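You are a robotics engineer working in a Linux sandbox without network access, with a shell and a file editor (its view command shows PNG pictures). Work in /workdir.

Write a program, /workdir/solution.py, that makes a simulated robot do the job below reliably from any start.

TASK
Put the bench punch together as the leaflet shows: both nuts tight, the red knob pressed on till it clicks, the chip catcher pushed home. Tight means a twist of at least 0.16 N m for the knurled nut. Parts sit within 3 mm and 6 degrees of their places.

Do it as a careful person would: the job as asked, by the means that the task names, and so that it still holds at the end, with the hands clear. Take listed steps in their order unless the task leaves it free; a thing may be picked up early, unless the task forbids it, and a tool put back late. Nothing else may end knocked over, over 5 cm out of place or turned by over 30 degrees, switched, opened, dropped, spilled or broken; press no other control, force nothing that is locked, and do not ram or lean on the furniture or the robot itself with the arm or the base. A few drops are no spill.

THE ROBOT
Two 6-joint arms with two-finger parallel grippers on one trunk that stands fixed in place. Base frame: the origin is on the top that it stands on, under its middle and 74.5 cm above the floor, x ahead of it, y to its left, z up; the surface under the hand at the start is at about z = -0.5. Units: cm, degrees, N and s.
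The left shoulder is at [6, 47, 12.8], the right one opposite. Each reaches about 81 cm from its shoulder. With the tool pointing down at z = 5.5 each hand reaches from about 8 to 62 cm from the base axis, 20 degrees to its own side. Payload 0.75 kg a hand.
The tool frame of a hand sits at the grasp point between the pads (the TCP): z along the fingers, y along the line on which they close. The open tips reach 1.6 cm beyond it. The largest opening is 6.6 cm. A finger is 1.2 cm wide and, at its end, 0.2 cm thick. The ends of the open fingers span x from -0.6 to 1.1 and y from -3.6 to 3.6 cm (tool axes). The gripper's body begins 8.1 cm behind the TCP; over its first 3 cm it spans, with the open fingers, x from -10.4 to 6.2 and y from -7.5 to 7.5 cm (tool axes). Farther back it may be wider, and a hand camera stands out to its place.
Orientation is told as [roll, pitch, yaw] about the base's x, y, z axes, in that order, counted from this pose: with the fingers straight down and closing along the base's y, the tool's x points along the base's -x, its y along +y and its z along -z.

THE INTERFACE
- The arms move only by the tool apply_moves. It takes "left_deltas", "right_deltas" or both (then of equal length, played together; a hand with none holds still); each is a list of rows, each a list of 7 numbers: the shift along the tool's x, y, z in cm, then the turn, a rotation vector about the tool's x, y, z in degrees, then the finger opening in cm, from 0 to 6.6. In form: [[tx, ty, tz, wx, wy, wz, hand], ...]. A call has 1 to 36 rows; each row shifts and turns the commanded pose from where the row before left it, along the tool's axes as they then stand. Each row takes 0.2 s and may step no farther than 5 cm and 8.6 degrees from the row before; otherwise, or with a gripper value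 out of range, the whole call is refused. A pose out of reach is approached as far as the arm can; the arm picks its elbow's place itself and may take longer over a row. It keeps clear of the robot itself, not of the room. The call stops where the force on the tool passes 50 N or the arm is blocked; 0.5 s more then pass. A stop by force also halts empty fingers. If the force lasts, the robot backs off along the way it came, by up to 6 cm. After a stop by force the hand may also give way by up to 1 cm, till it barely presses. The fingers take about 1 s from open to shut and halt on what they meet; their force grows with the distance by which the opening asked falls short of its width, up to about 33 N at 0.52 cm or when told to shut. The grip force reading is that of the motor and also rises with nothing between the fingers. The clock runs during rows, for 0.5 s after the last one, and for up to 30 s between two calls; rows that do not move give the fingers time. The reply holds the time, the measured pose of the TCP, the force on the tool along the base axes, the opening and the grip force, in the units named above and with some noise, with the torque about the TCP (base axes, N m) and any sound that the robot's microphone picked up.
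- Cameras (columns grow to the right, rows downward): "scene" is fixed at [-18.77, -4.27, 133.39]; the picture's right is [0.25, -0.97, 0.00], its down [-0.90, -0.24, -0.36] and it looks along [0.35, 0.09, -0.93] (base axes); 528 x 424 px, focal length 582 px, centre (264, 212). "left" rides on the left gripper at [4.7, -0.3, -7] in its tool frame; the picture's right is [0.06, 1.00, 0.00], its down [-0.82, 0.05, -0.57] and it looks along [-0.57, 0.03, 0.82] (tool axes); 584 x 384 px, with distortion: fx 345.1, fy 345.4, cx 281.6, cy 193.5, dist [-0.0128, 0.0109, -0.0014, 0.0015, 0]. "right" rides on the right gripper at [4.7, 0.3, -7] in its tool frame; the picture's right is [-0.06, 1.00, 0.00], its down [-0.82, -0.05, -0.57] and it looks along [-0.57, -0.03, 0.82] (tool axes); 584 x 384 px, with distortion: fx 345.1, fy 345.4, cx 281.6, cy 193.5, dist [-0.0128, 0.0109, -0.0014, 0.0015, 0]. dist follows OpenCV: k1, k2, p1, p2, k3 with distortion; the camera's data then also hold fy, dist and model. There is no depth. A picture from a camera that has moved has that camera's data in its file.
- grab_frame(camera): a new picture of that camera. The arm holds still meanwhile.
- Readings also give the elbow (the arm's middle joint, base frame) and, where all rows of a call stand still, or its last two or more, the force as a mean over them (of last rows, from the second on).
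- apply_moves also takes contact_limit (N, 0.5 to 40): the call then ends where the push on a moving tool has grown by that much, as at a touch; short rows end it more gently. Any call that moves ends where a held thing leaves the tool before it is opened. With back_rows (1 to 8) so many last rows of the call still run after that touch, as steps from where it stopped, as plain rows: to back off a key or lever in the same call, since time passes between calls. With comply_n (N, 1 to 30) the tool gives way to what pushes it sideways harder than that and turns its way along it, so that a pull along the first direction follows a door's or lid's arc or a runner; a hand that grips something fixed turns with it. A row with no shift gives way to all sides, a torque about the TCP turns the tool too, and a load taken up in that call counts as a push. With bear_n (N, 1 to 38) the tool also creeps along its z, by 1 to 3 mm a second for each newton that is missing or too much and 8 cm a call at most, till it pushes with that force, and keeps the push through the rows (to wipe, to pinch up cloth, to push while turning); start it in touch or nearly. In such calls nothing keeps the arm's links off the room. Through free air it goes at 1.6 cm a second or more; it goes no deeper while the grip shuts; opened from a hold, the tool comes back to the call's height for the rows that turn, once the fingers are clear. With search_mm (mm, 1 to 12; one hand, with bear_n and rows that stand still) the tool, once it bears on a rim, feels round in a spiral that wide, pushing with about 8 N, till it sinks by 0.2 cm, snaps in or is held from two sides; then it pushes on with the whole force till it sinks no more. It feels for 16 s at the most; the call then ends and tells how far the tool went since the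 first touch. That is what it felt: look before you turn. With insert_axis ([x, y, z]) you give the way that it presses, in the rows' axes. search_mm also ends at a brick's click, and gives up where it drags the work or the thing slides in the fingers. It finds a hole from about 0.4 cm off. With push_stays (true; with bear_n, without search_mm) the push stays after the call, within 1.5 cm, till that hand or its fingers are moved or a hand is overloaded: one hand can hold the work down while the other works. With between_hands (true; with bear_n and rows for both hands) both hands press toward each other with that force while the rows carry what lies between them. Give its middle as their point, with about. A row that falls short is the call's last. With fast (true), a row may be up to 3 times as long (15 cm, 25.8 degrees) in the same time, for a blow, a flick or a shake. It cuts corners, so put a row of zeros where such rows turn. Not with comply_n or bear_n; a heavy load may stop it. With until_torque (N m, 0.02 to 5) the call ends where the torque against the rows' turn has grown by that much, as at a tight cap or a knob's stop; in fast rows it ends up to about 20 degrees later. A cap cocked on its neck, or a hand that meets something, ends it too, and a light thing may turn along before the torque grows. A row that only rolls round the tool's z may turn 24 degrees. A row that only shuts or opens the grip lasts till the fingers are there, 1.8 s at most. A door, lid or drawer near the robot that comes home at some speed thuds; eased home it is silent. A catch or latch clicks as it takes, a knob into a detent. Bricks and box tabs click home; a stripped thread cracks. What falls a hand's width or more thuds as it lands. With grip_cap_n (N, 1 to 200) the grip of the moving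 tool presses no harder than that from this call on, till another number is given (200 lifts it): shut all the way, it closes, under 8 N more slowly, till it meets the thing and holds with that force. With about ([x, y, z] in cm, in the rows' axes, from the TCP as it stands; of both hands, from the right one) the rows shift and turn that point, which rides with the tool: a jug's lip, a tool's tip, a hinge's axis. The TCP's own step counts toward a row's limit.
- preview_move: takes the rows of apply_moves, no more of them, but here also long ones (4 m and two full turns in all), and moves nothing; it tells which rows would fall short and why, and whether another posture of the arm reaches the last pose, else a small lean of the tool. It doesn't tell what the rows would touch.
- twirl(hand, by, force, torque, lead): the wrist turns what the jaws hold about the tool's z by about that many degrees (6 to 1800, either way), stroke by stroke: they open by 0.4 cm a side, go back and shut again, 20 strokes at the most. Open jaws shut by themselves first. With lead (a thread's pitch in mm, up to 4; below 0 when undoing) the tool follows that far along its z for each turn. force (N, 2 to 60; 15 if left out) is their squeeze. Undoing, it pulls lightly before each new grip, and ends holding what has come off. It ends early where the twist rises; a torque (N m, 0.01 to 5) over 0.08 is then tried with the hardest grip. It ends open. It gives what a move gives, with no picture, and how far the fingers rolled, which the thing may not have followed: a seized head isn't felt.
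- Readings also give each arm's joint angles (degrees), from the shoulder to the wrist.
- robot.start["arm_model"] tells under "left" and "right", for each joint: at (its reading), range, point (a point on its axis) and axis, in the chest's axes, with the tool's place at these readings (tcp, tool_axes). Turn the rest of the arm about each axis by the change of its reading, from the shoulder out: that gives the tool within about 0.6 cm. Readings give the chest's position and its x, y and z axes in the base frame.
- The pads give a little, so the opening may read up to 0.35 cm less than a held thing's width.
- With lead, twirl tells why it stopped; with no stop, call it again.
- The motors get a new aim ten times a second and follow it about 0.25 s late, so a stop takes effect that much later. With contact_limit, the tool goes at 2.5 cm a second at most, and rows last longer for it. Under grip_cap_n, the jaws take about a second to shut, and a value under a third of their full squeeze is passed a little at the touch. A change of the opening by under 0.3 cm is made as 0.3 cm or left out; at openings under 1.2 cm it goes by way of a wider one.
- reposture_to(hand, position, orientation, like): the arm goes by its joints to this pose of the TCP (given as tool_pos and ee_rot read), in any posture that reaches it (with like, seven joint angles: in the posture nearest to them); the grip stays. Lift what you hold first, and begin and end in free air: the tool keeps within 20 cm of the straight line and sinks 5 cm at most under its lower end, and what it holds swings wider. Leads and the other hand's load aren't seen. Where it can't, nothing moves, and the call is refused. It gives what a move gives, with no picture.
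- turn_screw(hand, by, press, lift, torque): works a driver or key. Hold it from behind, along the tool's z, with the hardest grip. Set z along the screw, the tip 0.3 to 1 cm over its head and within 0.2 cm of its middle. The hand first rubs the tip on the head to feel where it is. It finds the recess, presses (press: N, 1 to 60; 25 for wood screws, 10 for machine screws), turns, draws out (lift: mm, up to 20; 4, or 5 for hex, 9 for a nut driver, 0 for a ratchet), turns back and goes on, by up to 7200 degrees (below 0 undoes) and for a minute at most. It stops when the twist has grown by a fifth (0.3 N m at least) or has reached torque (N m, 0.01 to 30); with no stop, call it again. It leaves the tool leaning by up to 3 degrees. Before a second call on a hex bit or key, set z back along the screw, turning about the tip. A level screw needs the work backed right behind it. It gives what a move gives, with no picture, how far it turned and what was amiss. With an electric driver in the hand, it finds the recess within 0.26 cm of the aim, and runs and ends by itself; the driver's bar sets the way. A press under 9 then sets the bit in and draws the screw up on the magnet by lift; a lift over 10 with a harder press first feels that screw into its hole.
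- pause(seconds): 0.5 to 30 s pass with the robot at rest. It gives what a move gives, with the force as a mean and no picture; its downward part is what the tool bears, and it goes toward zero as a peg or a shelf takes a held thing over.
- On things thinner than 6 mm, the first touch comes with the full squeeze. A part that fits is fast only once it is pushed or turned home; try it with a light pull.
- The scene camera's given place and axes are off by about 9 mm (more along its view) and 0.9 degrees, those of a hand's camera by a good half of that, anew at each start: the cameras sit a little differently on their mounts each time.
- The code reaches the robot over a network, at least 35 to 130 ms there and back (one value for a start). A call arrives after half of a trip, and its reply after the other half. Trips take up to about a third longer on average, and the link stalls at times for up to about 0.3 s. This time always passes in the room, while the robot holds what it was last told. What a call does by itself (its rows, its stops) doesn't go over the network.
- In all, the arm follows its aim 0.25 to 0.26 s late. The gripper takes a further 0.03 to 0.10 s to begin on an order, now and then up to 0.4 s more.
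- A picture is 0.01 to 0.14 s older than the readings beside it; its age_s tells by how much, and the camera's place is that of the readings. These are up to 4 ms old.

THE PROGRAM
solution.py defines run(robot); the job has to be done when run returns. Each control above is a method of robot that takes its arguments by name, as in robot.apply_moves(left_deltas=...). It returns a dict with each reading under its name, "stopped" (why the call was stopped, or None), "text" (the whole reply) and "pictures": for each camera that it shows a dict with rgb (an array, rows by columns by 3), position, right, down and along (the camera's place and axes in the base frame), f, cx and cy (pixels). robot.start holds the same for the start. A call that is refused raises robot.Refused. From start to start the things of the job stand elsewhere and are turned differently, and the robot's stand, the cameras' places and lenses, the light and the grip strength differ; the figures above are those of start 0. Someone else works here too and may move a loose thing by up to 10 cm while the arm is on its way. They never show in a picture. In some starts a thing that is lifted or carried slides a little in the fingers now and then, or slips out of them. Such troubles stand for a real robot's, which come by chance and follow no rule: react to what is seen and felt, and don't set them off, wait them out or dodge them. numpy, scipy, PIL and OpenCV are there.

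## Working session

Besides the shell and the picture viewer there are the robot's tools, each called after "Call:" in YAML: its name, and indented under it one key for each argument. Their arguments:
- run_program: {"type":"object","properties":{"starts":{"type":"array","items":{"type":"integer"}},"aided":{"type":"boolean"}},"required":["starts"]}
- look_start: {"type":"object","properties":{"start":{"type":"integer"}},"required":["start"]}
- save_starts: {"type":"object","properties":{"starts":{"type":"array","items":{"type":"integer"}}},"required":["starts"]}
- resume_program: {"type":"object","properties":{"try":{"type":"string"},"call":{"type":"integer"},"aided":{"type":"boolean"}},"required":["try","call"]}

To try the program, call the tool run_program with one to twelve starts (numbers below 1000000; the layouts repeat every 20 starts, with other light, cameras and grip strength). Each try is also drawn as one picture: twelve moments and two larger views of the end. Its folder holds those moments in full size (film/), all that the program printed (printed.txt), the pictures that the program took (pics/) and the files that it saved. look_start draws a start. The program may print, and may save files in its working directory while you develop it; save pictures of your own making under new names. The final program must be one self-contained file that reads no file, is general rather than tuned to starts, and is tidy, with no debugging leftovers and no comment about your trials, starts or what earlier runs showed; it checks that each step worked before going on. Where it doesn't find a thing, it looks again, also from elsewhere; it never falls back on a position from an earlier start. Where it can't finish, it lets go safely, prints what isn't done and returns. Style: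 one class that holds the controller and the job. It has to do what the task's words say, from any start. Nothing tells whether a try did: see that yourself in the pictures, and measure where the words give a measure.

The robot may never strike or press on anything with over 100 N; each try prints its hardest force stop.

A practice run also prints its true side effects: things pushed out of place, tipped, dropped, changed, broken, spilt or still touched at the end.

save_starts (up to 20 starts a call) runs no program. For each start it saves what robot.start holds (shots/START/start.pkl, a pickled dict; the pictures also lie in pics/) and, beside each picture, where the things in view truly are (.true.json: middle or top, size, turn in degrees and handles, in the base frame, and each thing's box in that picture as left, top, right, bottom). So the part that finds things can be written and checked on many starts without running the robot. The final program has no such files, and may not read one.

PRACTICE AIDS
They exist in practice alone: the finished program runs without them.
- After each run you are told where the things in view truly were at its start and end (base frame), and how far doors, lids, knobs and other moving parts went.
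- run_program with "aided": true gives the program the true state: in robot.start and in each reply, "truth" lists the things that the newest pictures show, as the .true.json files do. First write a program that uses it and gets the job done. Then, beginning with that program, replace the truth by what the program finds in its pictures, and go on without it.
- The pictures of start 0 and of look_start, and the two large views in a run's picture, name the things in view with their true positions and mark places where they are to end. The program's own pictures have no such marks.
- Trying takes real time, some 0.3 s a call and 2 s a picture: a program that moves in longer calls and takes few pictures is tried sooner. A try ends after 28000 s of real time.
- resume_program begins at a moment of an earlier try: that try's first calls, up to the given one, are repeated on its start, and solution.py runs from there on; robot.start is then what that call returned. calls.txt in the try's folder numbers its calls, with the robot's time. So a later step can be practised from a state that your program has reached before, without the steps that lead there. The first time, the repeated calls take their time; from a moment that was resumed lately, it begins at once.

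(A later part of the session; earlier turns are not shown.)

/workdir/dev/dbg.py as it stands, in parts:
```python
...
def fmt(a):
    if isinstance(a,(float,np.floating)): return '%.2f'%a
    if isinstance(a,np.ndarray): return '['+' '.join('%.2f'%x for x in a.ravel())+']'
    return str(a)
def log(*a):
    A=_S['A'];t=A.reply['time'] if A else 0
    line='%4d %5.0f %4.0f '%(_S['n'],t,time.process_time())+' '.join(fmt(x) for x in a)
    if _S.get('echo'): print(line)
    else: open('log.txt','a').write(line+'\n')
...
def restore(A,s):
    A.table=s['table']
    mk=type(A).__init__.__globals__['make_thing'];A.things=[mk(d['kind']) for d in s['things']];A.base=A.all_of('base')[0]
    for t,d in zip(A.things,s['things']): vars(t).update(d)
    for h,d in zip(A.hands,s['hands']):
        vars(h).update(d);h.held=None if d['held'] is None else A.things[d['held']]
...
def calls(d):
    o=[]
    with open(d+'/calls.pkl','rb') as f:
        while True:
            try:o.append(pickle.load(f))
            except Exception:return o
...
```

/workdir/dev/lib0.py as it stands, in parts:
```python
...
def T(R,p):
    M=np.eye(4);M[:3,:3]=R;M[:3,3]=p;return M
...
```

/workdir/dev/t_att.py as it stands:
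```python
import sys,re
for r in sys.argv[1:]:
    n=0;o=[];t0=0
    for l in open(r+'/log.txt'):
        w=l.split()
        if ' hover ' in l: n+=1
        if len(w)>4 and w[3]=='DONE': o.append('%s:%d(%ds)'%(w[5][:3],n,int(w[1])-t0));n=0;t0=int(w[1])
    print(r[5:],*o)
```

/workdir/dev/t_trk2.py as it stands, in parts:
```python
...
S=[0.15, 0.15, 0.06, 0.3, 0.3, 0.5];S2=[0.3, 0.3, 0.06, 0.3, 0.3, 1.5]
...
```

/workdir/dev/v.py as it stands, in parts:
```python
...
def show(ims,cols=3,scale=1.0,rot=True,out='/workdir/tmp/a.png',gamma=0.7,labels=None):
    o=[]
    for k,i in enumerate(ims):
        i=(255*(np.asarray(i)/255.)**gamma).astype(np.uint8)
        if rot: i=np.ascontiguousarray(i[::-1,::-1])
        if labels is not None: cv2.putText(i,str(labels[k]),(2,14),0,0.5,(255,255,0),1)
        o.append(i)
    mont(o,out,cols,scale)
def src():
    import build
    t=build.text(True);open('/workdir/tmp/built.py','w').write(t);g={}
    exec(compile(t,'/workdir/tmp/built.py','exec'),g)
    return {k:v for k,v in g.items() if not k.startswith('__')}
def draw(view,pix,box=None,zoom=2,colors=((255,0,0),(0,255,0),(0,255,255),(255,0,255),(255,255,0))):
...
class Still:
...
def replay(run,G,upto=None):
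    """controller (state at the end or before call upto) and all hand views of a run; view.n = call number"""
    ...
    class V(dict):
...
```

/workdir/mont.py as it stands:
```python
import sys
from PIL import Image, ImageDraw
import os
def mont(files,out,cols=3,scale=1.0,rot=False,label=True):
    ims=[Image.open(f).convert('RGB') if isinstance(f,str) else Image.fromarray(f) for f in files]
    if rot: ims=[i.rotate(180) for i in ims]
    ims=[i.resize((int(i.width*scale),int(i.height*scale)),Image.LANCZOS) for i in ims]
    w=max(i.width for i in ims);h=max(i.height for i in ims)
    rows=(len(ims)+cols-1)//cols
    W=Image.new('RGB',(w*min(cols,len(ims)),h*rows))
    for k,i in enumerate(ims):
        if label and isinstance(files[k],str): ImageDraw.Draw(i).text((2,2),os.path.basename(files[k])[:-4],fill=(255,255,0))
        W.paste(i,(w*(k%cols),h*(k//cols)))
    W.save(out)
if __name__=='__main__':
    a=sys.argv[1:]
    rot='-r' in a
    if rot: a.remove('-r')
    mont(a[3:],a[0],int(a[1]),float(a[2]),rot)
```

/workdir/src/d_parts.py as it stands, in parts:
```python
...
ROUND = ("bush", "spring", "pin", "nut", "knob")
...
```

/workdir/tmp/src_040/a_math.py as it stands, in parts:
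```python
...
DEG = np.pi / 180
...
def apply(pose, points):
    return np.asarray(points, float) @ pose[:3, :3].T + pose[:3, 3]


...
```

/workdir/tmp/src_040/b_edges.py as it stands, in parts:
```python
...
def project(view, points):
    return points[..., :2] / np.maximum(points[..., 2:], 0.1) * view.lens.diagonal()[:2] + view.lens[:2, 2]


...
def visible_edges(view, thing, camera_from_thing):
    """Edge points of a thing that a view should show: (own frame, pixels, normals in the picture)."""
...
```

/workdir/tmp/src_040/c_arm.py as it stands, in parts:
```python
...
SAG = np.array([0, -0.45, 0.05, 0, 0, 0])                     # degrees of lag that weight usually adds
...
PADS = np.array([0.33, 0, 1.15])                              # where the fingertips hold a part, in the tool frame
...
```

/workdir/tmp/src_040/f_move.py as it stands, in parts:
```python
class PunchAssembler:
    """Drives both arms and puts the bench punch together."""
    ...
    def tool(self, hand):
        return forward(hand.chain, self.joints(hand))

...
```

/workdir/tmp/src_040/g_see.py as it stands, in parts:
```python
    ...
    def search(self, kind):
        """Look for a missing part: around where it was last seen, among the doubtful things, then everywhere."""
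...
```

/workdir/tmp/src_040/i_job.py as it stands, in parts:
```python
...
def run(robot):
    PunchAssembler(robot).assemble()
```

```bash
cd /workdir; grep -E "TROUBLE|WIND|GAVE" runs/040_*/log.txt | cut -c1-200; python3 dev/t_att.py runs/040_*; for f in runs/040_*/log.txt runs/039_*/log.txt; do echo -n "$f: "; awk '/  twist/{t=$5} /DONE (8|9) nut/{printf "%s ", t}' $f; echo; done; ls runs/040_start61
```

```text
runs/040_start61/log.txt: 205   467   92 TROUBLE 3 the spring does not sit right
runs/040_start61/log.txt: 363   826  111 TROUBLE 4 the spring would not go in
runs/040_start61/log.txt: 436   976  122 TROUBLE 4 the spring does not sit right
040_start61 bus:1(201s) bus:1(86s) gui:1(81s) spr:4(203s) spr:24(603s) pin:1(73s) pin:1(73s) bar:2(85s) nut:1(291s) nut:1(343s) kno:1(85s) cat:0(169s)
040_start62 bus:2(207s) bus:1(115s) gui:1(79s) spr:2(82s) spr:2(117s) pin:1(76s) pin:1(79s) bar:1(145s) nut:1(348s) nut:2(304s) kno:1(88s) cat:0(140s)
040_start63 bus:2(257s) bus:2(86s) gui:1(87s) spr:2(78s) spr:1(59s) pin:2(88s) pin:1(75s) bar:1(76s) nut:1(285s) nut:1(368s) kno:1(89s) cat:0(194s)
040_start69 bus:1(321s) bus:2(76s) gui:4(152s) spr:1(94s) spr:2(94s) pin:1(72s) pin:1(90s) bar:1(76s) nut:1(290s) nut:2(332s) kno:1(96s) cat:0(129s)
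040_start71 bus:1(202s) bus:2(73s) gui:3(116s) spr:1(67s) spr:1(215s) pin:1(75s) pin:2(91s) bar:2(96s) nut:1(378s) nut:1(313s) kno:2(103s) cat:0(139s)
040_start78 bus:1(195s) bus:2(151s) gui:2(107s) spr:2(81s) spr:1(58s) pin:1(73s) pin:1(131s) bar:1(74s) nut:1(270s) nut:1(314s) kno:1(89s) cat:0(186s)
runs/040_start61/log.txt: 0.48 0.33 
runs/040_start62/log.txt: 0.43 0.43 
runs/040_start63/log.txt: 0.45 0.39 
runs/040_start69/log.txt: 0.45 0.39 
runs/040_start71/log.txt: 0.40 0.39 
runs/040_start78/log.txt: 0.43 0.38 
runs/039_start52/log.txt: 0.58 0.40 
runs/039_start53/log.txt: 0.45 0.41 
runs/039_start54/log.txt: 0.43 0.43 
runs/039_start55/log.txt: 0.44 0.38 
runs/039_start56/log.txt: 0.39 0.44 
runs/039_start57/log.txt: 0.46 0.46 
runs/039_start58/log.txt: 
runs/039_start59/log.txt: 0.42 0.43 
calls.pkl
calls.txt
film
film.png
log.txt
pics
printed.txt
solution.py
```

```bash
cd /workdir && awk '$1>=165 && $1<=520' runs/040_start61/log.txt | grep -vE "sneak|   base |preview|trace|spot" | sed -E 's/; the commanded pose is now the measured one//; s/ base \[.*//' | cut -c1-165
```

```text
 166   368   85 confirm guide 0.76 81.22 0.10 [0.04 0.00 0.09 -0.33 0.22 0.30] TRUE [0.00 0.00 5.50]t0 y-33
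 166   368   85 DONE 2 guide
 171   382   86 inspect spring 2 spring 0.82 18.98 tilt 0.33 [29.79 -17.48 -0.20] [-0.05 -0.04 -0.04]
 172   387   88 plan spring 0.40 r0:1.6 r0:0.1 [22.61 3.64]
 174   393   88   before grip 0.91 110.50 [-0.02 0.05 -0.00 0.03 -0.02 0.00]
 179   402   88   gripped spring 1.60 1.64
 181   404   88   in hand spring 0.80 51.18 True [0.04 -0.02 -0.06 -0.52 -1.20 0.00]
 183   409   88   in hand spring 0.60 37.68 True [0.01 0.01 -0.00 -0.24 -0.09 -0.00]
 187   417   89   hover 0 [-0.06 -0.15 0.22]
 188   420   89   down -0.37 [-0.14 0.09 0.53]
 189   420   89   in hand spring 0.67 43.09 True [-0.01 -0.00 0.01 -0.12 -0.07 -0.00]
 189   420   89   seen [-0.18 0.11 0.06] TRUE [-4.30 0.13 7.60]t1 y74
 194   429   89   hover 1 [0.01 0.01 0.09]
 195   432   89   down -0.37 [-0.01 0.05 0.49]
 196   432   89   >> apply_moves None the right tool went since the first touch: [-0.04, 0.07, -0.36]
 197   449   89   in hand spring 0.69 43.90 True [-0.01 0.00 0.03 0.52 0.36 0.01]
 197   449   90   seen [-0.12 0.02 -0.37] TRUE [-4.16 0.10 7.20]t2 y72
 203   460   91 confirm spring 0.56 6.06 0.62 [-0.44 -0.08 -0.11 10.34 -4.14 0.06] TRUE [-4.82 -0.35 7.40]t20 y95
 205   467   92 confirm spring 0.54 8.46 0.56 [-0.36 -0.10 -0.09 10.02 -4.61 0.02] TRUE [-4.82 -0.35 7.40]t20 y95
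 205   467   92 TROUBLE 3 the spring does not sit right
 213   485   96 inspect spring 3 spring 0.67 18.17 tilt 23.18 [22.16 3.51 5.26] [0.01 -0.05 0.34]
 214   493   98 plan spring 0.67 l13:1.8 l9:0.2 [22.72 2.88]
 216   501   98   before grip 0.65 78.95 [-0.05 0.03 -0.01 -0.01 0.01 -0.00]
 221   509   98   gripped spring 1.60 1.64
 223   512   98   in hand spring 0.69 42.53 True [0.04 0.00 -0.08 -0.17 0.62 -0.01]
 225   516   99   in hand spring 0.69 42.57 True [0.00 -0.02 -0.03 -0.22 0.63 -0.02]
 229   523   99   hover 0 [0.13 -0.14 0.16]
 230   527   99   down -0.37 [0.19 -0.19 0.53]
 231   527   99   in hand spring 0.69 43.22 True [0.00 -0.00 -0.00 0.59 -0.42 0.04]
 231   527   99   seen [0.17 -0.22 0.11] TRUE [-3.72 -0.22 7.60]t1 y44
 236   536  100   hover 1 [-0.10 0.12 0.31]
 237   539  100   down -0.37 [-0.03 0.10 0.51]
 238   542  100   down -0.77 [0.09 0.03 0.50]
 239   542  100   >> apply_moves None the left tool went since the first touch: [-0.04, -0.05, -0.37]
 240   558  100   in hand spring 0.75 46.57 True [0.02 0.00 -0.02 -0.28 2.44 -0.02]
 240   558  100   seen [0.15 -0.01 -0.30] TRUE [-3.83 -0.05 7.20]t1 y44
 246   571  102 confirm spring 0.81 18.31 0.17 [0.16 -0.01 0.01 0.30 0.37 0.00] TRUE [-3.83 -0.05 7.20]t0 y44
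 246   571  102 DONE 3 spring
 251   588  102 inspect spring 2 spring 0.69 13.01 tilt 91.18 [12.70 -14.51 -0.11] [-2.30 0.21 0.13]
 256   594  104 plan spring 3.18 r38:2.7 r49:1.8 [28.63 -1.56]
 259   607  104   before grip 0.53 65.30 [-0.01 -0.02 -0.00 -0.01 0.03 0.00]
 264   616  104   gripped spring 1.60 1.64
 266   619  104   in hand spring 0.52 45.52 True [-0.06 -0.01 0.07 -0.51 -4.12 0.28]
 269   628  105   in hand spring 0.51 44.45 True [-0.00 0.00 -0.01 -0.22 -1.16 0.10]
 273   635  105   hover 0 [-0.06 0.07 0.48]
 274   639  105   down -0.37 [-0.21 0.09 -0.01]
 275   639  105   in hand spring 0.87 76.45 False [-0.49 0.08 -0.95 -0.44 6.64 0.22]
 275   639  106   seen [-0.07 -0.41 0.58] TRUE [-3.83 -0.02 7.20]t0 y44 [3.91 0.07 7.30]t6 y131
 281   650  106   hover 1 [-0.11 0.29 0.89]
 282   655  106   down -0.37 [-0.09 0.84 0.90]
 283   655  106   >> apply_moves None the right tool went since the first touch: [0.65, -0.8, -0.01]
 284   663  106   in hand spring 0.47 40.30 True [0.12 -0.04 0.11 0.65 -0.10 -0.40]
 284   663  106   seen [1.00 0.61 0.29] TRUE [-3.91 -0.10 7.20]t0 y44 [4.88 0.99 7.20]t0 y131
 290   674  106   hover 2 [-0.03 0.20 0.69]
 291   679  106   down -0.37 [-0.23 0.78 1.13]
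 292   679  106   in hand spring 0.34 28.73 True [0.01 0.00 0.01 0.70 1.51 -0.38]
 292   679  107   seen [-0.24 0.78 0.72] TRUE [-3.91 -0.08 7.20]t0 y44 [3.69 1.14 7.70]t3 y131
 298   690  107   hover 3 [0.01 0.27 0.70]
 299   694  107   down -0.37 [-0.17 0.86 0.71]
 300   694  107   >> apply_moves None the right tool went since the first touch: [1.09, 0.04, 0.0]
 301   707  107   in hand spring 0.42 20.35 True [-0.09 0.04 -0.05 0.18 -0.82 -0.07]
 301   707  107   seen [0.70 1.48 0.36] TRUE [-3.91 -0.09 7.20]t0 y44 [4.63 1.89 7.20]t1 y132
 307   718  107   hover 4 [-0.14 0.14 0.74]
 308   723  107   down -0.37 [-0.30 0.64 1.18]
 309   723  107   in hand spring 0.41 35.96 True [0.01 -0.08 0.04 0.08 0.95 -0.13]
 309   723  108   seen [-0.31 0.74 0.71] TRUE [-3.91 -0.12 7.20]t0 y44 [3.57 0.97 7.70]t2 y132
 315   734  108   hover 5 [0.02 0.11 0.73]
 316   739  108   down -0.37 [-0.17 0.76 1.14]
 317   739  108   in hand spring 0.84 76.25 False [0.49 -0.02 0.65 0.15 4.16 -0.09]
 317   739  108   seen [-0.18 0.88 -0.01] TRUE [-3.91 -0.12 7.20]t0 y44 [3.79 1.00 7.70]t3 y131
 322   748  108   hover 6 [0.10 0.12 0.47]
 323   752  108   down -0.37 [-0.02 0.22 0.44]
 324   754  108   down -0.77 [-0.22 0.53 0.46]
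 325   754  109   in hand spring 0.80 73.03 True [0.02 0.02 -0.04 0.33 0.03 -0.23]
 325   754  109   seen [-0.23 0.40 0.04] TRUE [-3.88 0.03 7.20]t0 y44 [3.77 0.49 7.70]t8 y131
 330   763  109   hover 7 [0.02 -0.06 0.36]
 331   767  109   down -0.37 [-0.16 -0.03 0.46]
 332   769  109   down -0.77 [-0.37 0.22 0.47]
 333   769  109   in hand spring 0.83 75.19 True [0.01 0.00 -0.02 0.14 -0.04 -0.10]
 333   769  110   seen [-0.33 0.14 0.04] TRUE [-3.88 0.06 7.20]t0 y44 [3.61 0.36 7.70]t7 y132
 338   778  110   hover 8 [0.23 0.09 0.41]
 339   782  110   down -0.37 [0.07 0.45 0.46]
 340   782  110   in hand spring 0.82 74.28 True [-0.02 -0.00 0.02 -0.01 0.10 0.01]
 340   782  110   seen [0.09 0.41 0.07] TRUE [-3.88 0.08 7.20]t0 y44 [3.97 0.69 7.70]t6 y132
 345   791  110   hover 9 [-0.20 0.11 0.49]
 346   796  110   down -0.37 [-0.36 0.35 0.51]
 347   796  110   in hand spring 0.83 75.50 True [0.02 -0.00 -0.02 0.03 0.11 -0.03]
 347   796  110   seen [-0.37 0.27 0.07] TRUE [-3.97 0.04 7.20]t0 y44 [3.58 0.55 7.70]t6 y132
 352   805  111   hover 10 [-0.00 -0.13 0.50]
 353   809  111   down -0.37 [-0.18 0.06 0.48]
 354   811  111   down -0.77 [-0.33 0.46 0.51]
 355   811  111   in hand spring 0.82 74.53 True [-0.00 0.00 0.00 -0.13 -0.21 0.09]
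 355   811  111   seen [-0.30 0.50 0.08] TRUE [-3.97 0.03 7.20]t0 y44 [3.64 0.83 7.70]t8 y134
 360   820  111   hover 11 [0.12 0.08 0.35]
 361   824  111   down -0.37 [-0.03 0.43 0.49]
 362   824  111   in hand spring 0.80 72.79 True [0.02 -0.03 -0.04 0.13 0.15 -0.11]
 362   824  111   seen [0.04 0.38 0.07] TRUE [-3.97 0.03 7.20]t0 y44 [3.83 0.72 7.70]t6 y132
 363   826  111 TROUBLE 4 the spring would not go in
 374   836  112   in hand spring 0.61 55.71 True [-0.02 0.01 0.02 -0.71 -1.58 0.49]
 384   854  115 confirm spring 0.79 17.47 0.03 [-0.00 0.00 -0.03 -0.06 0.00 -0.00] TRUE [-3.97 -0.01 7.20]t0 y44
 388   864  116 inspect spring 2 spring 0.75 15.97 tilt 93.60 [8.80 -23.20 -0.07] [-0.05 0.04 -0.06]
 393   870  117 plan spring 3.44 r43:2.9 r50:1.8 [28.67 -1.54]
 395   880  117   before grip 0.51 63.21 [-0.05 0.00 -0.00 0.03 -0.01 -0.01]
 400   888  117   gripped spring 1.60 1.64
 402   891  117   in hand spring 0.53 46.60 True [0.02 0.02 0.03 -1.03 -1.79 0.54]
 404   899  118   in hand spring 0.60 52.65 True [0.00 -0.01 0.00 -0.59 -0.49 0.29]
 409   908  118   hover 0 [-0.02 0.01 0.18]
 410   911  118   down -0.37 [-0.06 0.37 0.50]
 411   911  118   in hand spring 0.55 48.45 True [0.00 -0.00 -0.00 0.07 0.04 -0.03]
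 411   911  118   seen [-0.10 0.36 0.06] TRUE [-3.97 -0.06 7.20]t0 y44 [3.99 0.56 7.70]t3 y86
 416   920  118   hover 1 [-0.20 -0.01 0.21]
 417   923  118   down -0.37 [-0.25 0.06 0.48]
 418   926  118   down -0.77 [-0.52 0.28 0.45]
 419   926  118   >> apply_moves None the right tool went since the first touch: [0.1, -0.38, -0.37]
 420   942  118   in hand spring 0.91 57.16 False [0.00 0.02 0.81 -0.44 12.57 0.20]
 420   942  119   seen [-0.25 0.37 -0.83] TRUE [-4.02 0.07 7.20]t0 y44 [3.85 0.18 7.20]t2 y85
 426   953  119   hover 2 [-0.15 0.05 0.41]
 427   957  119   down -0.37 [-0.23 0.18 -0.04]
 428   957  119   in hand spring 0.81 72.54 True [-0.04 -0.02 0.07 -0.10 -0.03 0.12]
 428   957  119   seen [-0.18 0.29 -0.50] TRUE [-4.02 0.04 7.20]t0 y44 [3.83 -0.29 7.50]t12 y87
 434   972  120 confirm spring 0.59 8.33 0.38 [-0.19 -0.06 0.05 13.29 0.34 -0.30] TRUE [-4.02 0.06 7.20]t0 y44 [3.75 -0.37 7.40]t18 y88
 436   976  122 confirm spring 0.58 12.20 0.37 [-0.12 -0.13 0.05 9.12 -2.40 0.09] TRUE [-4.02 0.06 7.20]t0 y44 [3.75 -0.37 7.40]t18 y88
 436   976  122 TROUBLE 4 the spring does not sit right
 442   990  125 confirm spring 0.78 17.18 0.01 [0.01 0.03 0.00 1.05 -0.49 0.00] TRUE [-4.02 0.07 7.20]t0 y44 [3.75 -0.38 7.40]t18 y88
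 448  1000  126 inspect spring 3 spring 0.63 14.32 tilt 29.87 [29.02 -2.41 5.19] [0.06 -1.25 0.15]
 449  1007  128 plan spring 0.81 r10:1.7 r19:0.4 [29.08 -1.17]
 452  1018  128   before grip 0.46 56.46 [-0.05 0.00 0.00 0.01 0.00 -0.00]
 457  1026  128   gripped spring 1.56 1.64
 459  1029  128   in hand spring 0.42 29.26 True [-0.05 0.02 -0.01 0.17 -0.10 -0.03]
 461  1034  128   in hand spring 0.38 27.09 True [-0.10 -0.03 -0.01 -0.08 -0.02 0.02]
 465  1041  129   hover 0 [0.04 0.00 0.47]
 466  1045  129   down -0.37 [-0.03 0.18 0.28]
 467  1047  129   down -0.77 [-0.06 0.37 0.22]
 468  1047  129   in hand spring 0.44 29.27 True [-0.03 0.04 -0.04 0.37 -1.45 -0.07]
 468  1047  129   seen [-0.07 0.31 -0.20] TRUE [-4.02 0.05 7.20]t0 y44 [3.96 0.39 7.90]t32 y32
 473  1056  129   hover 1 [-0.07 0.04 0.50]
 474  1060  129   down -0.37 [-0.07 0.08 0.21]
 475  1062  129   down -0.77 [-0.06 0.33 0.19]
 476  1062  129   in hand spring 0.46 30.50 True [-0.14 -0.00 -0.02 0.12 -5.12 -0.02]
 476  1062  129   seen [-0.07 0.50 -0.14] TRUE [-4.02 0.05 7.20]t0 y44 [3.96 0.39 7.80]t29 y33
 481  1071  129   hover 2 [0.12 -0.16 0.17]
 482  1074  129   down -0.37 [-0.00 -0.09 0.29]
 483  1076  129   down -0.77 [-0.07 0.12 0.28]
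 484  1076  130   in hand spring 0.36 26.22 True [0.01 -0.02 0.01 0.06 -0.67 0.01]
 484  1076  130   seen [-0.03 0.13 -0.16] TRUE [-4.02 0.06 7.20]t0 y44 [3.99 0.17 7.80]t23 y34
 490  1087  130   hover 3 [0.15 -0.02 0.27]
 491  1091  130   down -0.37 [0.09 0.14 0.28]
 492  1093  130   down -0.77 [-0.03 0.37 0.23]
 493  1093  130   in hand spring 0.46 29.15 True [-0.04 0.01 -0.02 -0.03 -3.91 0.00]
 493  1093  130   seen [-0.05 0.46 -0.13] TRUE [-4.02 0.06 7.20]t0 y44 [3.91 0.47 7.80]t22 y34
 498  1102  130   hover 4 [-0.01 -0.19 0.21]
 499  1105  130   down -0.37 [-0.07 -0.02 0.29]
 500  1107  130   down -0.77 [-0.08 0.40 0.25]
 501  1107  130   in hand spring 0.54 33.28 True [-0.10 0.01 -0.03 -0.12 -4.33 -0.00]
 501  1107  131   seen [-0.09 0.50 -0.10] TRUE [-4.02 0.06 7.20]t0 y44 [3.91 0.47 7.80]t15 y36
 506  1116  131   hover 5 [-0.12 -0.12 0.38]
 507  1120  131   down -0.37 [-0.15 0.07 0.28]
 508  1122  131   down -0.77 [-0.19 0.43 0.25]
 509  1122  131   in hand spring 0.63 39.08 True [-0.15 -0.03 0.02 -0.07 -3.49 0.03]
 509  1122  131   seen [-0.17 0.65 -0.14] TRUE [-4.02 0.06 7.20]t0 y44 [3.85 0.55 7.70]t9 y37
 514  1130  131   hover 6 [-0.05 0.11 0.31]
 515  1134  131   down -0.37 [-0.12 0.15 0.21]
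 516  1136  131   down -0.77 [-0.14 0.42 0.22]
 517  1136  131   in hand spring 0.63 39.57 True [-0.01 -0.02 -0.06 0.02 0.58 0.02]
 517  1136  132   seen [-0.10 0.41 -0.16] TRUE [-4.02 0.06 7.20]t0 y44 [3.83 0.41 7.70]t3 y37
```

```bash
cd /workdir && sed -n 71,85p dev/v.py; cat > dev/oh.py <<'E'
"""oh.py run n n ... : crops round the held part, raw and with the model as it stood right after"""
from v import *
import dbg
G=src();globals().update(G);ims=[];lab=[];run=None
for a in sys.argv[1:]:
    if '_' in a: run=a;A,V,C=replay(run,G);continue
    n=max(k for k in V.idx if k<=int(a));v=V[n]
    c=([c for c in C if c['n']==n+1] or C[-1:])[0];dbg.restore(A,pickle.loads(c['state']))
    h=v.hand;p=h.mount@h.grip;v.blockers=[]
    u,w=project(v,apply(p,h.held.shape.middle)[None])[0].astype(int);box=(max(u-75,0),max(w-75,0),max(u-75,0)+150,max(w-75,0)+150)
    ims.append(draw(v,[visible_edges(v,h.held,p)[1]],box=box,zoom=2.4));lab.append(run[-2:]+':%d'%n)
show(ims,4,1,labels=lab,gamma=0.6)
E
cd dev; sed -n 21,29p v.py; python3 oh.py 040_start61 181 189 266 269 275 284 317 411 420 459 468 517
```

```text
def crop(A,G,v,p,pix=(),size=5.5,out=200):
    q=G['apply'](A.camera(v),p);c=G['project'](v,q);w=int(size*345/q[2]);return cv2.resize(draw(v,pix,(c[0]-w/2,c[1]-w/2,w,w),out/w),(out,out),interpolation=cv2.INTER_NEAREST)
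def draw(view,pix,box=None,zoom=2,colors=((255,0,0),(0,255,0),(0,255,255),(255,0,255),(255,255,0))):
    im=np.clip(view.rgb,0,255).astype(np.uint8)
    if box is not None:
        x0,y0,w,h=[int(b) for b in box]
        im=cv2.copyMakeBorder(im,1000,1000,1000,1000,cv2.BORDER_CONSTANT)[y0+1000:y0+1000+h,x0+1000:x0+1000+w]
    else: x0=y0=0
    im=cv2.resize(im,None,fx=zoom,fy=zoom,interpolation=cv2.INTER_CUBIC)
    for k,P in enumerate(pix):
        for u,v in P:
```

View /workdir/tmp/a.png

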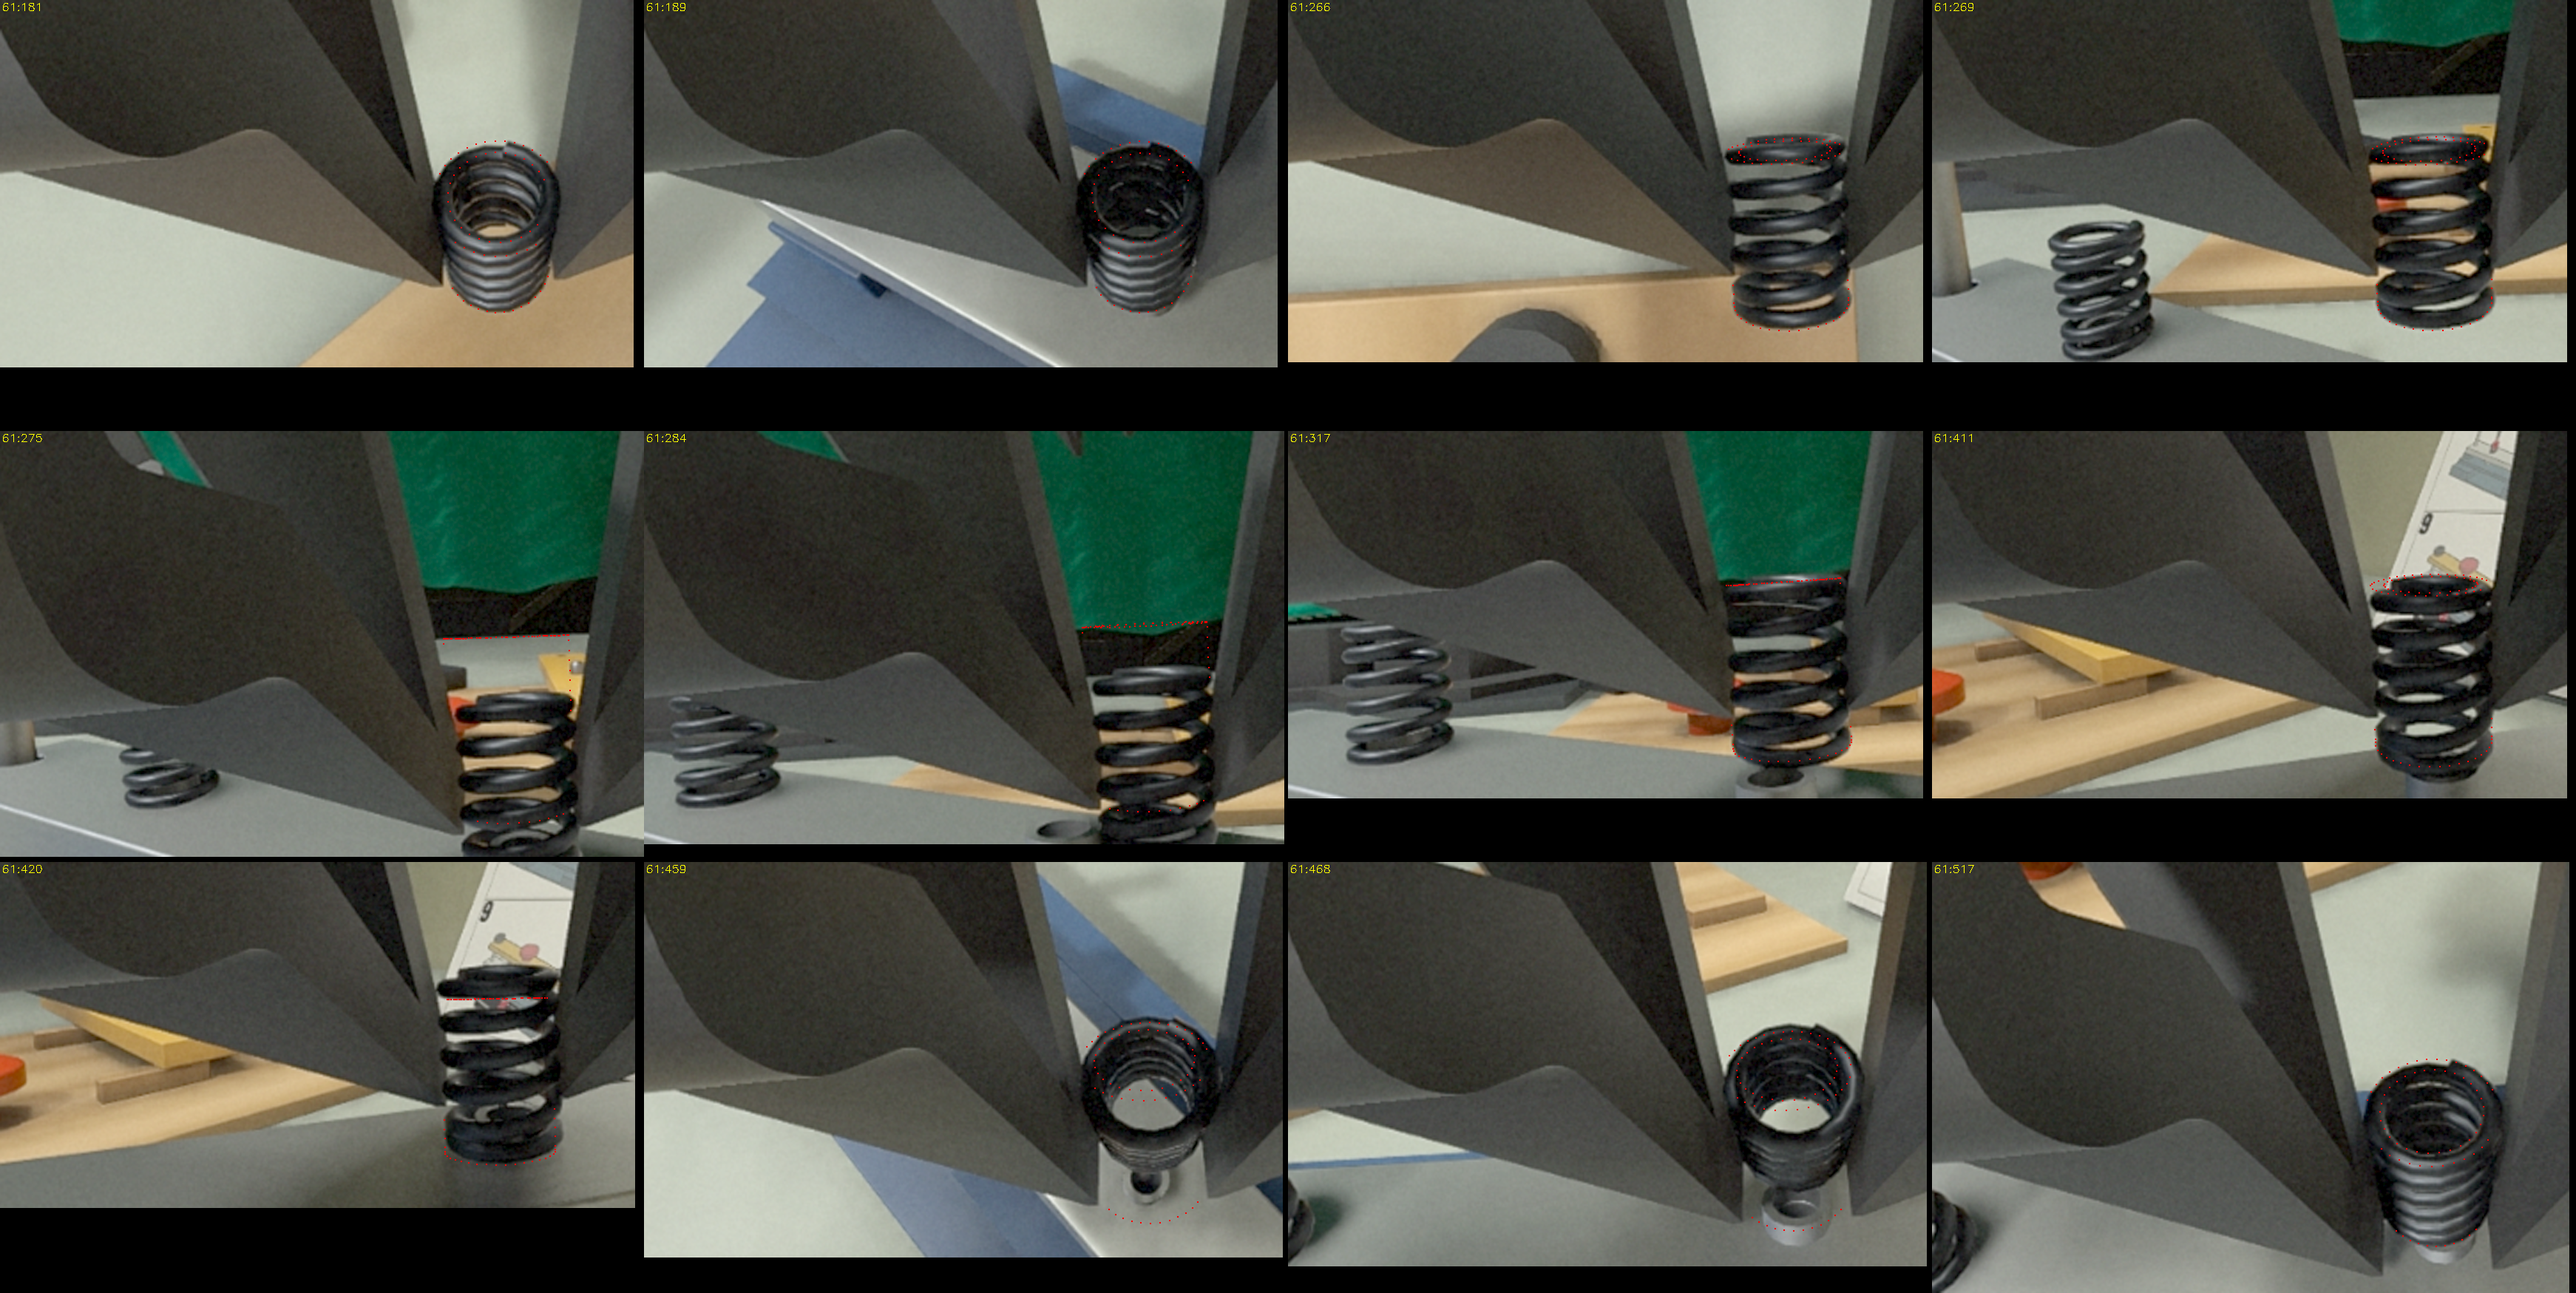

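```bash
cd /workdir && grep -n "LEEWAY =\|LEEWAY,\|^SAG\|^FRICTION_LAG\|^STIFF" src/*.py | head; cat dev/t_j.py; cat > dev/t_rel.py <<'E'
from v import *
import dbg,glob,re
G=src();globals().update(G)
for f in sorted(glob.glob('/workdir/runs/039_*')+glob.glob('/workdir/runs/04*')):
    if not os.path.exists(f+'/calls.pkl'): continue
    C=dbg.calls(f);A=PunchAssembler(Still(C[0].get('first') or C[0]['reply']));S={c['n']:c for c in C}
    for c in C:
        n=c['n']
        if c.get('kw',{}).get('search_mm') and n+4 in S:
            name='left' if 'left_deltas' in c['kw'] else 'right'
            ks=[k for k in range(n+1,n+5) if S[k]['name']=='apply_moves' and name+'_deltas' in S[k]['kw'] and S[k]['kw'][name+'_deltas'][0][6]>0]
            if not ks: continue
            k=ks[0];T=[]
            for m in (n,k,k+1):
                dbg.restore(A,pickle.loads(S[m+1]['state']));h=A.hands[name=='right'];T.append(A.tool(h))
                if m==n: kind=h.held.kind
            print(f[-10:],n,k-n,kind,'stopped' if c['reply']['stopped'] else 'timeout','release',dbg.fmt(apply(inv(T[0])@T[1],PADS)-PADS),'back',dbg.fmt(apply(inv(T[0])@T[2],PADS)-PADS),'sag',dbg.fmt(h.sag-SAG))
E
cd dev; sed -i '1i import os' t_rel.py; python3 t_rel.py
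```

```text
src/c_arm.py:8:STIFFNESS = np.array([1.25, 4.2, 4.0, 0.9, 1.5, 0.35])        # N m for each degree that a joint lags its aim
src/c_arm.py:9:FRICTION_LAG = np.array([0.27, 0.75, 0.4, 0.1, 0.1, 0.22])    # degrees of lag that friction alone holds
src/c_arm.py:10:SAG = np.array([0, -0.45, 0.05, 0, 0, 0])                     # degrees of lag that weight usually adds
src/c_arm.py:16:LEEWAY = 1.1                                                  # how much wider than a part the fingers open
src/h_hand.py:11:            spheres = gripper_spheres(width + LEEWAY, inv(hand.mount)[:3, 3])
src/h_hand.py:38:            room = np.minimum(room, self.clearances(hand, path, grip.width + LEEWAY, ignore=[part]).min(0))
"""t_j.py run a b : joints, lag, sag, play"""
from v import *
import dbg
G=src();globals().update(G)
C=dbg.calls('/workdir/runs/'+sys.argv[1]);A=PunchAssembler(Still(C[0].get('first') or C[0]['reply']));S={c['n']:c for c in C}
for n in range(int(sys.argv[2]),int(sys.argv[3])+1):
    c=S[n]
    if c['name']!='apply_moves': continue
    dbg.restore(A,pickle.loads(c['state']));A.take_readings(c['reply']);h=A.hands['right_deltas' in c['kw']]
    print(n,len(c['kw'][h.name+'_deltas']),'q',dbg.fmt(h.read),'lag',dbg.fmt((h.aim-h.read)[:5]),'sag',dbg.fmt(h.sag[:3]),'play',dbg.fmt(h.play[:3]),'z %.2f'%apply(inv(A.base.pose)@A.tool(h),TIPS)[2],'STOP' if c['reply']['stopped'] else '')
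39_start52 151 2 bush stopped release [0.01 -0.18 -0.07] back [0.08 0.05 -3.04] sag [0.05 0.00 0.08 -0.15 -0.26 -0.00]
39_start52 307 2 spring timeout release [0.00 -0.04 0.00] back [0.22 -0.17 -2.50] sag [0.24 -0.70 -0.16 0.28 -0.20 -0.43]
39_start54 220 2 spring stopped release [-0.00 -0.05 -0.01] back [0.05 -0.04 -3.10] sag [-0.01 0.32 -0.35 0.22 0.23 -0.25]
39_start55 361 2 spring stopped release [0.02 0.00 0.01] back [0.09 -0.17 -3.00] sag [0.06 -0.35 0.65 0.07 -0.70 0.02]
39_start58 334 2 spring timeout release [0.25 -0.04 0.49] back [0.17 -0.14 -2.60] sag [0.31 -0.70 -0.29 0.51 -0.04 -0.28]
39_start58 523 2 spring stopped release [-0.02 0.02 0.01] back [0.16 -0.00 -3.06] sag [0.00 0.53 -0.54 -0.06 0.40 0.20]
39_start59 301 2 spring timeout release [0.01 -0.00 -0.00] back [0.08 -0.74 -2.42] sag [0.41 -0.70 0.70 0.21 -0.62 -0.19]
39_start59 759 2 knob stopped release [-0.00 -0.00 0.00] back [0.09 0.02 -3.05] sag [0.00 0.20 -0.24 -0.09 0.00 0.02]
40_start61 196 2 spring timeout release [-0.44 0.65 0.64] back [-0.80 1.44 -2.57] sag [-0.70 -0.70 0.70 -0.30 0.03 -0.24]
40_start61 239 2 spring timeout release [-0.11 0.02 -0.00] back [-0.10 -0.11 -3.02] sag [-0.03 -0.27 0.07 -0.70 0.14 0.70]
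40_start62 266 2 spring timeout release [-0.01 0.00 -0.03] back [0.25 -0.20 -2.14] sag [0.39 -0.70 0.69 0.53 -0.37 0.33]
40_start63 108 2 bush stopped release [-0.06 0.36 -0.00] back [0.07 0.25 -3.01] sag [-0.17 0.15 -0.25 -0.14 0.07 0.05]
40_start63 145 2 bush stopped release [0.03 -0.42 -0.02] back [0.18 -0.19 -3.04] sag [0.19 0.32 -0.49 0.14 0.19 -0.09]
40_start69 355 2 spring timeout release [0.04 0.57 0.59] back [0.12 0.72 -2.40] sag [-0.70 -0.70 -0.08 0.26 0.42 -0.22]
40_start78 144 2 bush stopped release [0.02 -0.06 0.02] back [0.29 -0.08 -3.21] sag [-0.04 0.62 -0.20 -0.01 -0.07 0.25]
```

```bash
cd /workdir && cat > dev/t_pitch.py <<'E'
import os
from v import *
import dbg,glob,re
G=src();globals().update(G);R=[]
for f in sorted(glob.glob('/workdir/runs/03[1-9]_*')+glob.glob('/workdir/runs/04*')):
    if not os.path.exists(f+'/calls.pkl'): continue
    C=dbg.calls(f);S={c['n']:c for c in C};kind=None;cur=None
    for l in open(f+'/log.txt'):
        m=re.search(r'gripped (\w+)',l)
        if m: kind=m.group(1)
        if '  hover 0' in l:
            n=int(l.split()[0]);st=pickle.loads(S[n]['state']);h=[h for h in st['hands'] if h['held'] is not None][0]
            cur=[kind,np.arctan2(h['grip'][0,2],-h['grip'][2,2])/DEG,0,f[-11:],n];R.append(cur)
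        if '  hover' in l and cur: cur[2]+=1
for kind in ROUND:
    for lo,hi in ((-90,-25),(-25,25),(25,90)):
        r=[x for x in R if x[0]==kind and lo<x[1]<=hi]
        print(kind,lo,hi,sorted(x[2] for x in r),[(x[3],x[4],round(x[1])) for x in r if x[2]>4 or (kind=='spring' and lo!=-25)])
E
cd dev; python3 t_pitch.py; sed -n '/^def visible_edges/,/^def span/p' ../src/b_edges.py
```

```text
bush -90 -25 [] []
bush -25 25 [1, 1, 1, 1, 1, 1, 1, 1, 1, 1, 1, 1, 1, 1, 1, 1, 1, 1, 1, 1, 1, 1, 1, 1, 2, 2, 2, 2, 2, 2, 2, 2, 2, 2, 2, 3] []
bush 25 90 [1, 1, 1, 1, 1, 1, 2, 2] []
spring -90 -25 [1, 1, 1, 1, 2, 3, 5, 12] [('037_start46', 228, -34), ('037_start48', 266, -51), ('037_start50', 243, -51), ('038_start51', 374, -53), ('040_start61', 273, -45), ('040_start61', 409, -47), ('040_start69', 316, -52), ('040_start71', 490, -54)]
spring -25 25 [1, 1, 1, 1, 1, 1, 1, 1, 1, 1, 1, 1, 1, 1, 1, 1, 1, 1, 2, 2, 2, 2, 2, 2, 2, 2, 2, 2, 2, 2, 2, 2, 2, 3, 3, 4, 6, 9, 10, 12, 12, 12, 12] [('031_start43', 337, 0), ('031_start43', 449, 1), ('031_start43', 558, 0), ('031_start45', 280, 1), ('031_start45', 393, 1), ('039_start55', 204, -9), ('040_start61', 465, -19)]
spring 25 90 [2] [('039_start58', 513, 53)]
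pin -90 -25 [1, 1, 2] []
pin -25 25 [1, 1, 1, 1, 1, 1, 1, 1, 1, 1, 1, 1, 1, 1, 1, 1, 1, 1, 1, 1, 1, 1, 1, 1, 1, 1, 1, 2, 2, 2, 2, 2, 2, 3, 5, 10] [('031_start44', 353, 0), ('031_start45', 525, 0)]
pin 25 90 [1] []
nut -90 -25 [] []
nut -25 25 [1, 1, 1, 1, 1, 1, 1, 1, 1, 1, 1, 1, 1, 1, 1, 1, 1, 1, 1, 1, 1, 1, 1, 1, 1, 1, 1, 1, 1, 1, 1, 1, 1, 2, 2, 2, 2] []
nut 25 90 [] []
knob -90 -25 [1] []
knob -25 25 [1, 1, 1, 1, 1, 1, 1, 1, 1, 1, 1, 2, 2, 2, 2, 6] [('031_start44', 756, -9)]
knob 25 90 [1] []
def visible_edges(view, thing, camera_from_thing):
    """Edge points of a thing that a view should show: (own frame, pixels, normals in the picture)."""
    points, tangents = outline(thing.shape, inv(camera_from_thing)[:3, 3])
    local = apply(camera_from_thing, points)
    seen = in_sight(view, local, thing)
    points, local = points[seen], local[seen]
    pixels = project(view, local)
    run = unit(project(view, local + 0.01 * tangents[seen] @ camera_from_thing[:3, :3].T) - pixels)
    return points, pixels, run[:, ::-1] * [-1, 1]


def edge_strength(view, pixels, normals, reach):
    """Change of tone and brightness at each edge point, every half pixel from -reach to reach along its normal."""
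    offsets = np.arange(-reach - 0.5, reach + 0.75, 0.5)
    spots = pixels[:, None] + offsets[:, None] * normals[:, None]
    run = (normals[:, ::-1] * [1, -1])[:, None]
    profile = sum(sample(view.tones, spots + side * run) for side in (-1.2, 0, 1.2)) / 3
    return offsets[1:-1], norm(profile[:, 2:] - profile[:, :-2], axis=2), profile[:, 2:-2, 0]


def nearest_edges(view, pixels, normals, reach):
    """For each edge point, how far along its normal the likeliest real edge lies, and a weight for it."""
    offsets, strength, brightness = edge_strength(view, pixels, normals, reach)
    left, middle, right = strength[:, :-2], strength[:, 1:-1], strength[:, 2:]
    contrast = np.minimum(as_contrast(middle, brightness), 0.15)
    merit = np.where((middle >= left) & (middle > right) & (contrast > 0.012), np.sqrt(contrast), 0)
    best = np.arange(len(pixels)), np.argmax(merit * np.exp(-(offsets[1:-1] / reach) ** 2), axis=1)
    bend = np.minimum(left[best] - 2 * middle[best] + right[best], -1e-6)
    found = offsets[1:-1][best[1]] + np.clip(0.25 * (left[best] - right[best]) / bend, -0.25, 0.25)
    return found, np.minimum(merit[best] ** 2 / 0.05, 1)


def fit_pose(pose, sightings, spread, reaches=(8, 5, 3, 2, 2), prior=None):
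    """Adjust a pose until model edges lie on the edges in the pictures.

    A sighting (view, thing, before, after) has the thing at before @ pose @ after in the view's camera frame.
    spread is how far (cm, degrees, along the pose's own axes) the result may plausibly lie from prior.
    Returns the pose, the share of edge points that met an edge, their number, and the covariance.
    """
    prior = pose if prior is None else prior
    stiffness = np.diag(1 / np.asarray(spread, float) ** 2)
    result = Record(pose=pose, share=0.0, count=0, covariance=inv(stiffness))
    for reach in reaches:
        slopes, gaps, weights = [], [], []
        for view, thing, before, after in sightings:
            mount = before @ pose
            points, pixels, normals = visible_edges(view, thing, mount @ after)
            if len(points):
                points = apply(after, points)
                local = apply(mount, points)
                pull = normals * view.lens.diagonal()[:2] / local[:, 2:]
                pull = np.c_[pull, -(pull * local[:, :2]).sum(1) / local[:, 2]] @ mount[:3, :3]
                gap, weight = nearest_edges(view, pixels, normals, reach)
                slopes.append(np.c_[pull, np.cross(points, pull) * DEG])
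                gaps.append(gap)
                weights.append(weight)
        if not gaps:
            break
        slopes, gaps, weights = np.vstack(slopes), np.hstack(gaps), np.hstack(weights)
        strayed, step, noise = to_twist(inv(prior) @ pose), np.zeros(6), max(1.0, reach / 3)
        for scale in np.maximum(np.array([1, 0.5, 0.3, 0.2, 0.2]) * reach, 0.5):
            trust = weights / (1 + ((gaps - slopes @ step) / scale) ** 2) ** 2 / noise ** 2
            normal = slopes.T @ (slopes * trust[:, None]) + stiffness
            step = np.linalg.solve(normal, slopes.T @ (trust * gaps) - stiffness @ strayed)
        pose = pose @ from_twist(step)
        met = np.sqrt(weights) * (np.abs(gaps - slopes @ step) < 1.0)
        result = Record(pose=pose, share=met.mean(), count=met.sum(), covariance=inv(normal))
    return result


def edge_field(view, blur):
    """Thin edges as vectors at twice their angle, smeared out by blur pixels, for coarse matching."""
    if not view.fields:
        gx, gy = (cv2.Scharr(view.tones, -1, i, 1 - i, scale=1 / 32) for i in (1, 0))
        doubled = np.dstack([(gx * gx - gy * gy).sum(2), 2 * (gx * gy).sum(2)])
        strength = as_contrast(np.sqrt(norm(doubled, axis=2)), view.tones[..., 0])
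        angle = np.arctan2(doubled[..., 1], doubled[..., 0]) / 2
        grid, across = np.dstack(np.indices(angle.shape)[::-1]), np.dstack([np.cos(angle), np.sin(angle)])
        near = np.maximum(*(sample(strength, grid + side * across) for side in (-1, 1)))
        far = np.minimum(*(sample(strength, grid + side * across) for side in (-3, 3)))
        crest = (strength >= near) * np.sqrt(np.clip((strength - far - 0.008) / 0.04, 0, 1))
        view.fields[0] = np.int8(100 * unit(doubled) * (crest * view.free)[..., None])
    if blur not in view.fields:
        smeared = cv2.GaussianBlur(np.float32(view.fields[0]), (0, 0), blur) * blur * 2.5
        view.fields[blur] = np.int16(np.dstack([smeared * view.free[..., None], view.free]))
    return view.fields[blur]


def match_shifts(view, points, tangents, offsets, blur):
    """How well edge points (camera frame) meet the picture's edges at each offset: (sum of fits, points in sight)."""
    field, sums, counts = edge_field(view, blur), [], []
    (fx, _, cx), (_, fy, cy), _ = view.lens.tolist()
    points, (tx, ty, tz) = np.float32(points), np.float32(tangents).T
    for batch in np.array_split(np.float32(offsets), 1 + len(offsets) // 500):
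        x, y, z = (batch[:, i, None] + points[:, i] for i in range(3))
        x, y = x / np.maximum(z, 0.01), y / np.maximum(z, 0.01)
        columns, rows, du, dv = x * fx + cx, y * fy + cy, tx - tz * x, ty - tz * y
        found = cv2.remap(field, columns, rows, cv2.INTER_NEAREST)
        fits = (found[..., 0] * (dv * dv - du * du) - found[..., 1] * 2 * du * dv) / (du * du + dv * dv + 1e-9)
        sums.append(np.minimum(fits / 100, 1).sum(1))
        counts.append(found[..., 2].sum(1))
    return np.hstack(sums), np.hstack(counts)


def lattice(xs, ys, zs=(0,)):
    return np.stack(np.meshgrid(xs, ys, zs, indexing="ij"), -1).reshape(-1, 3).astype(float)


def span(limit, step):
```

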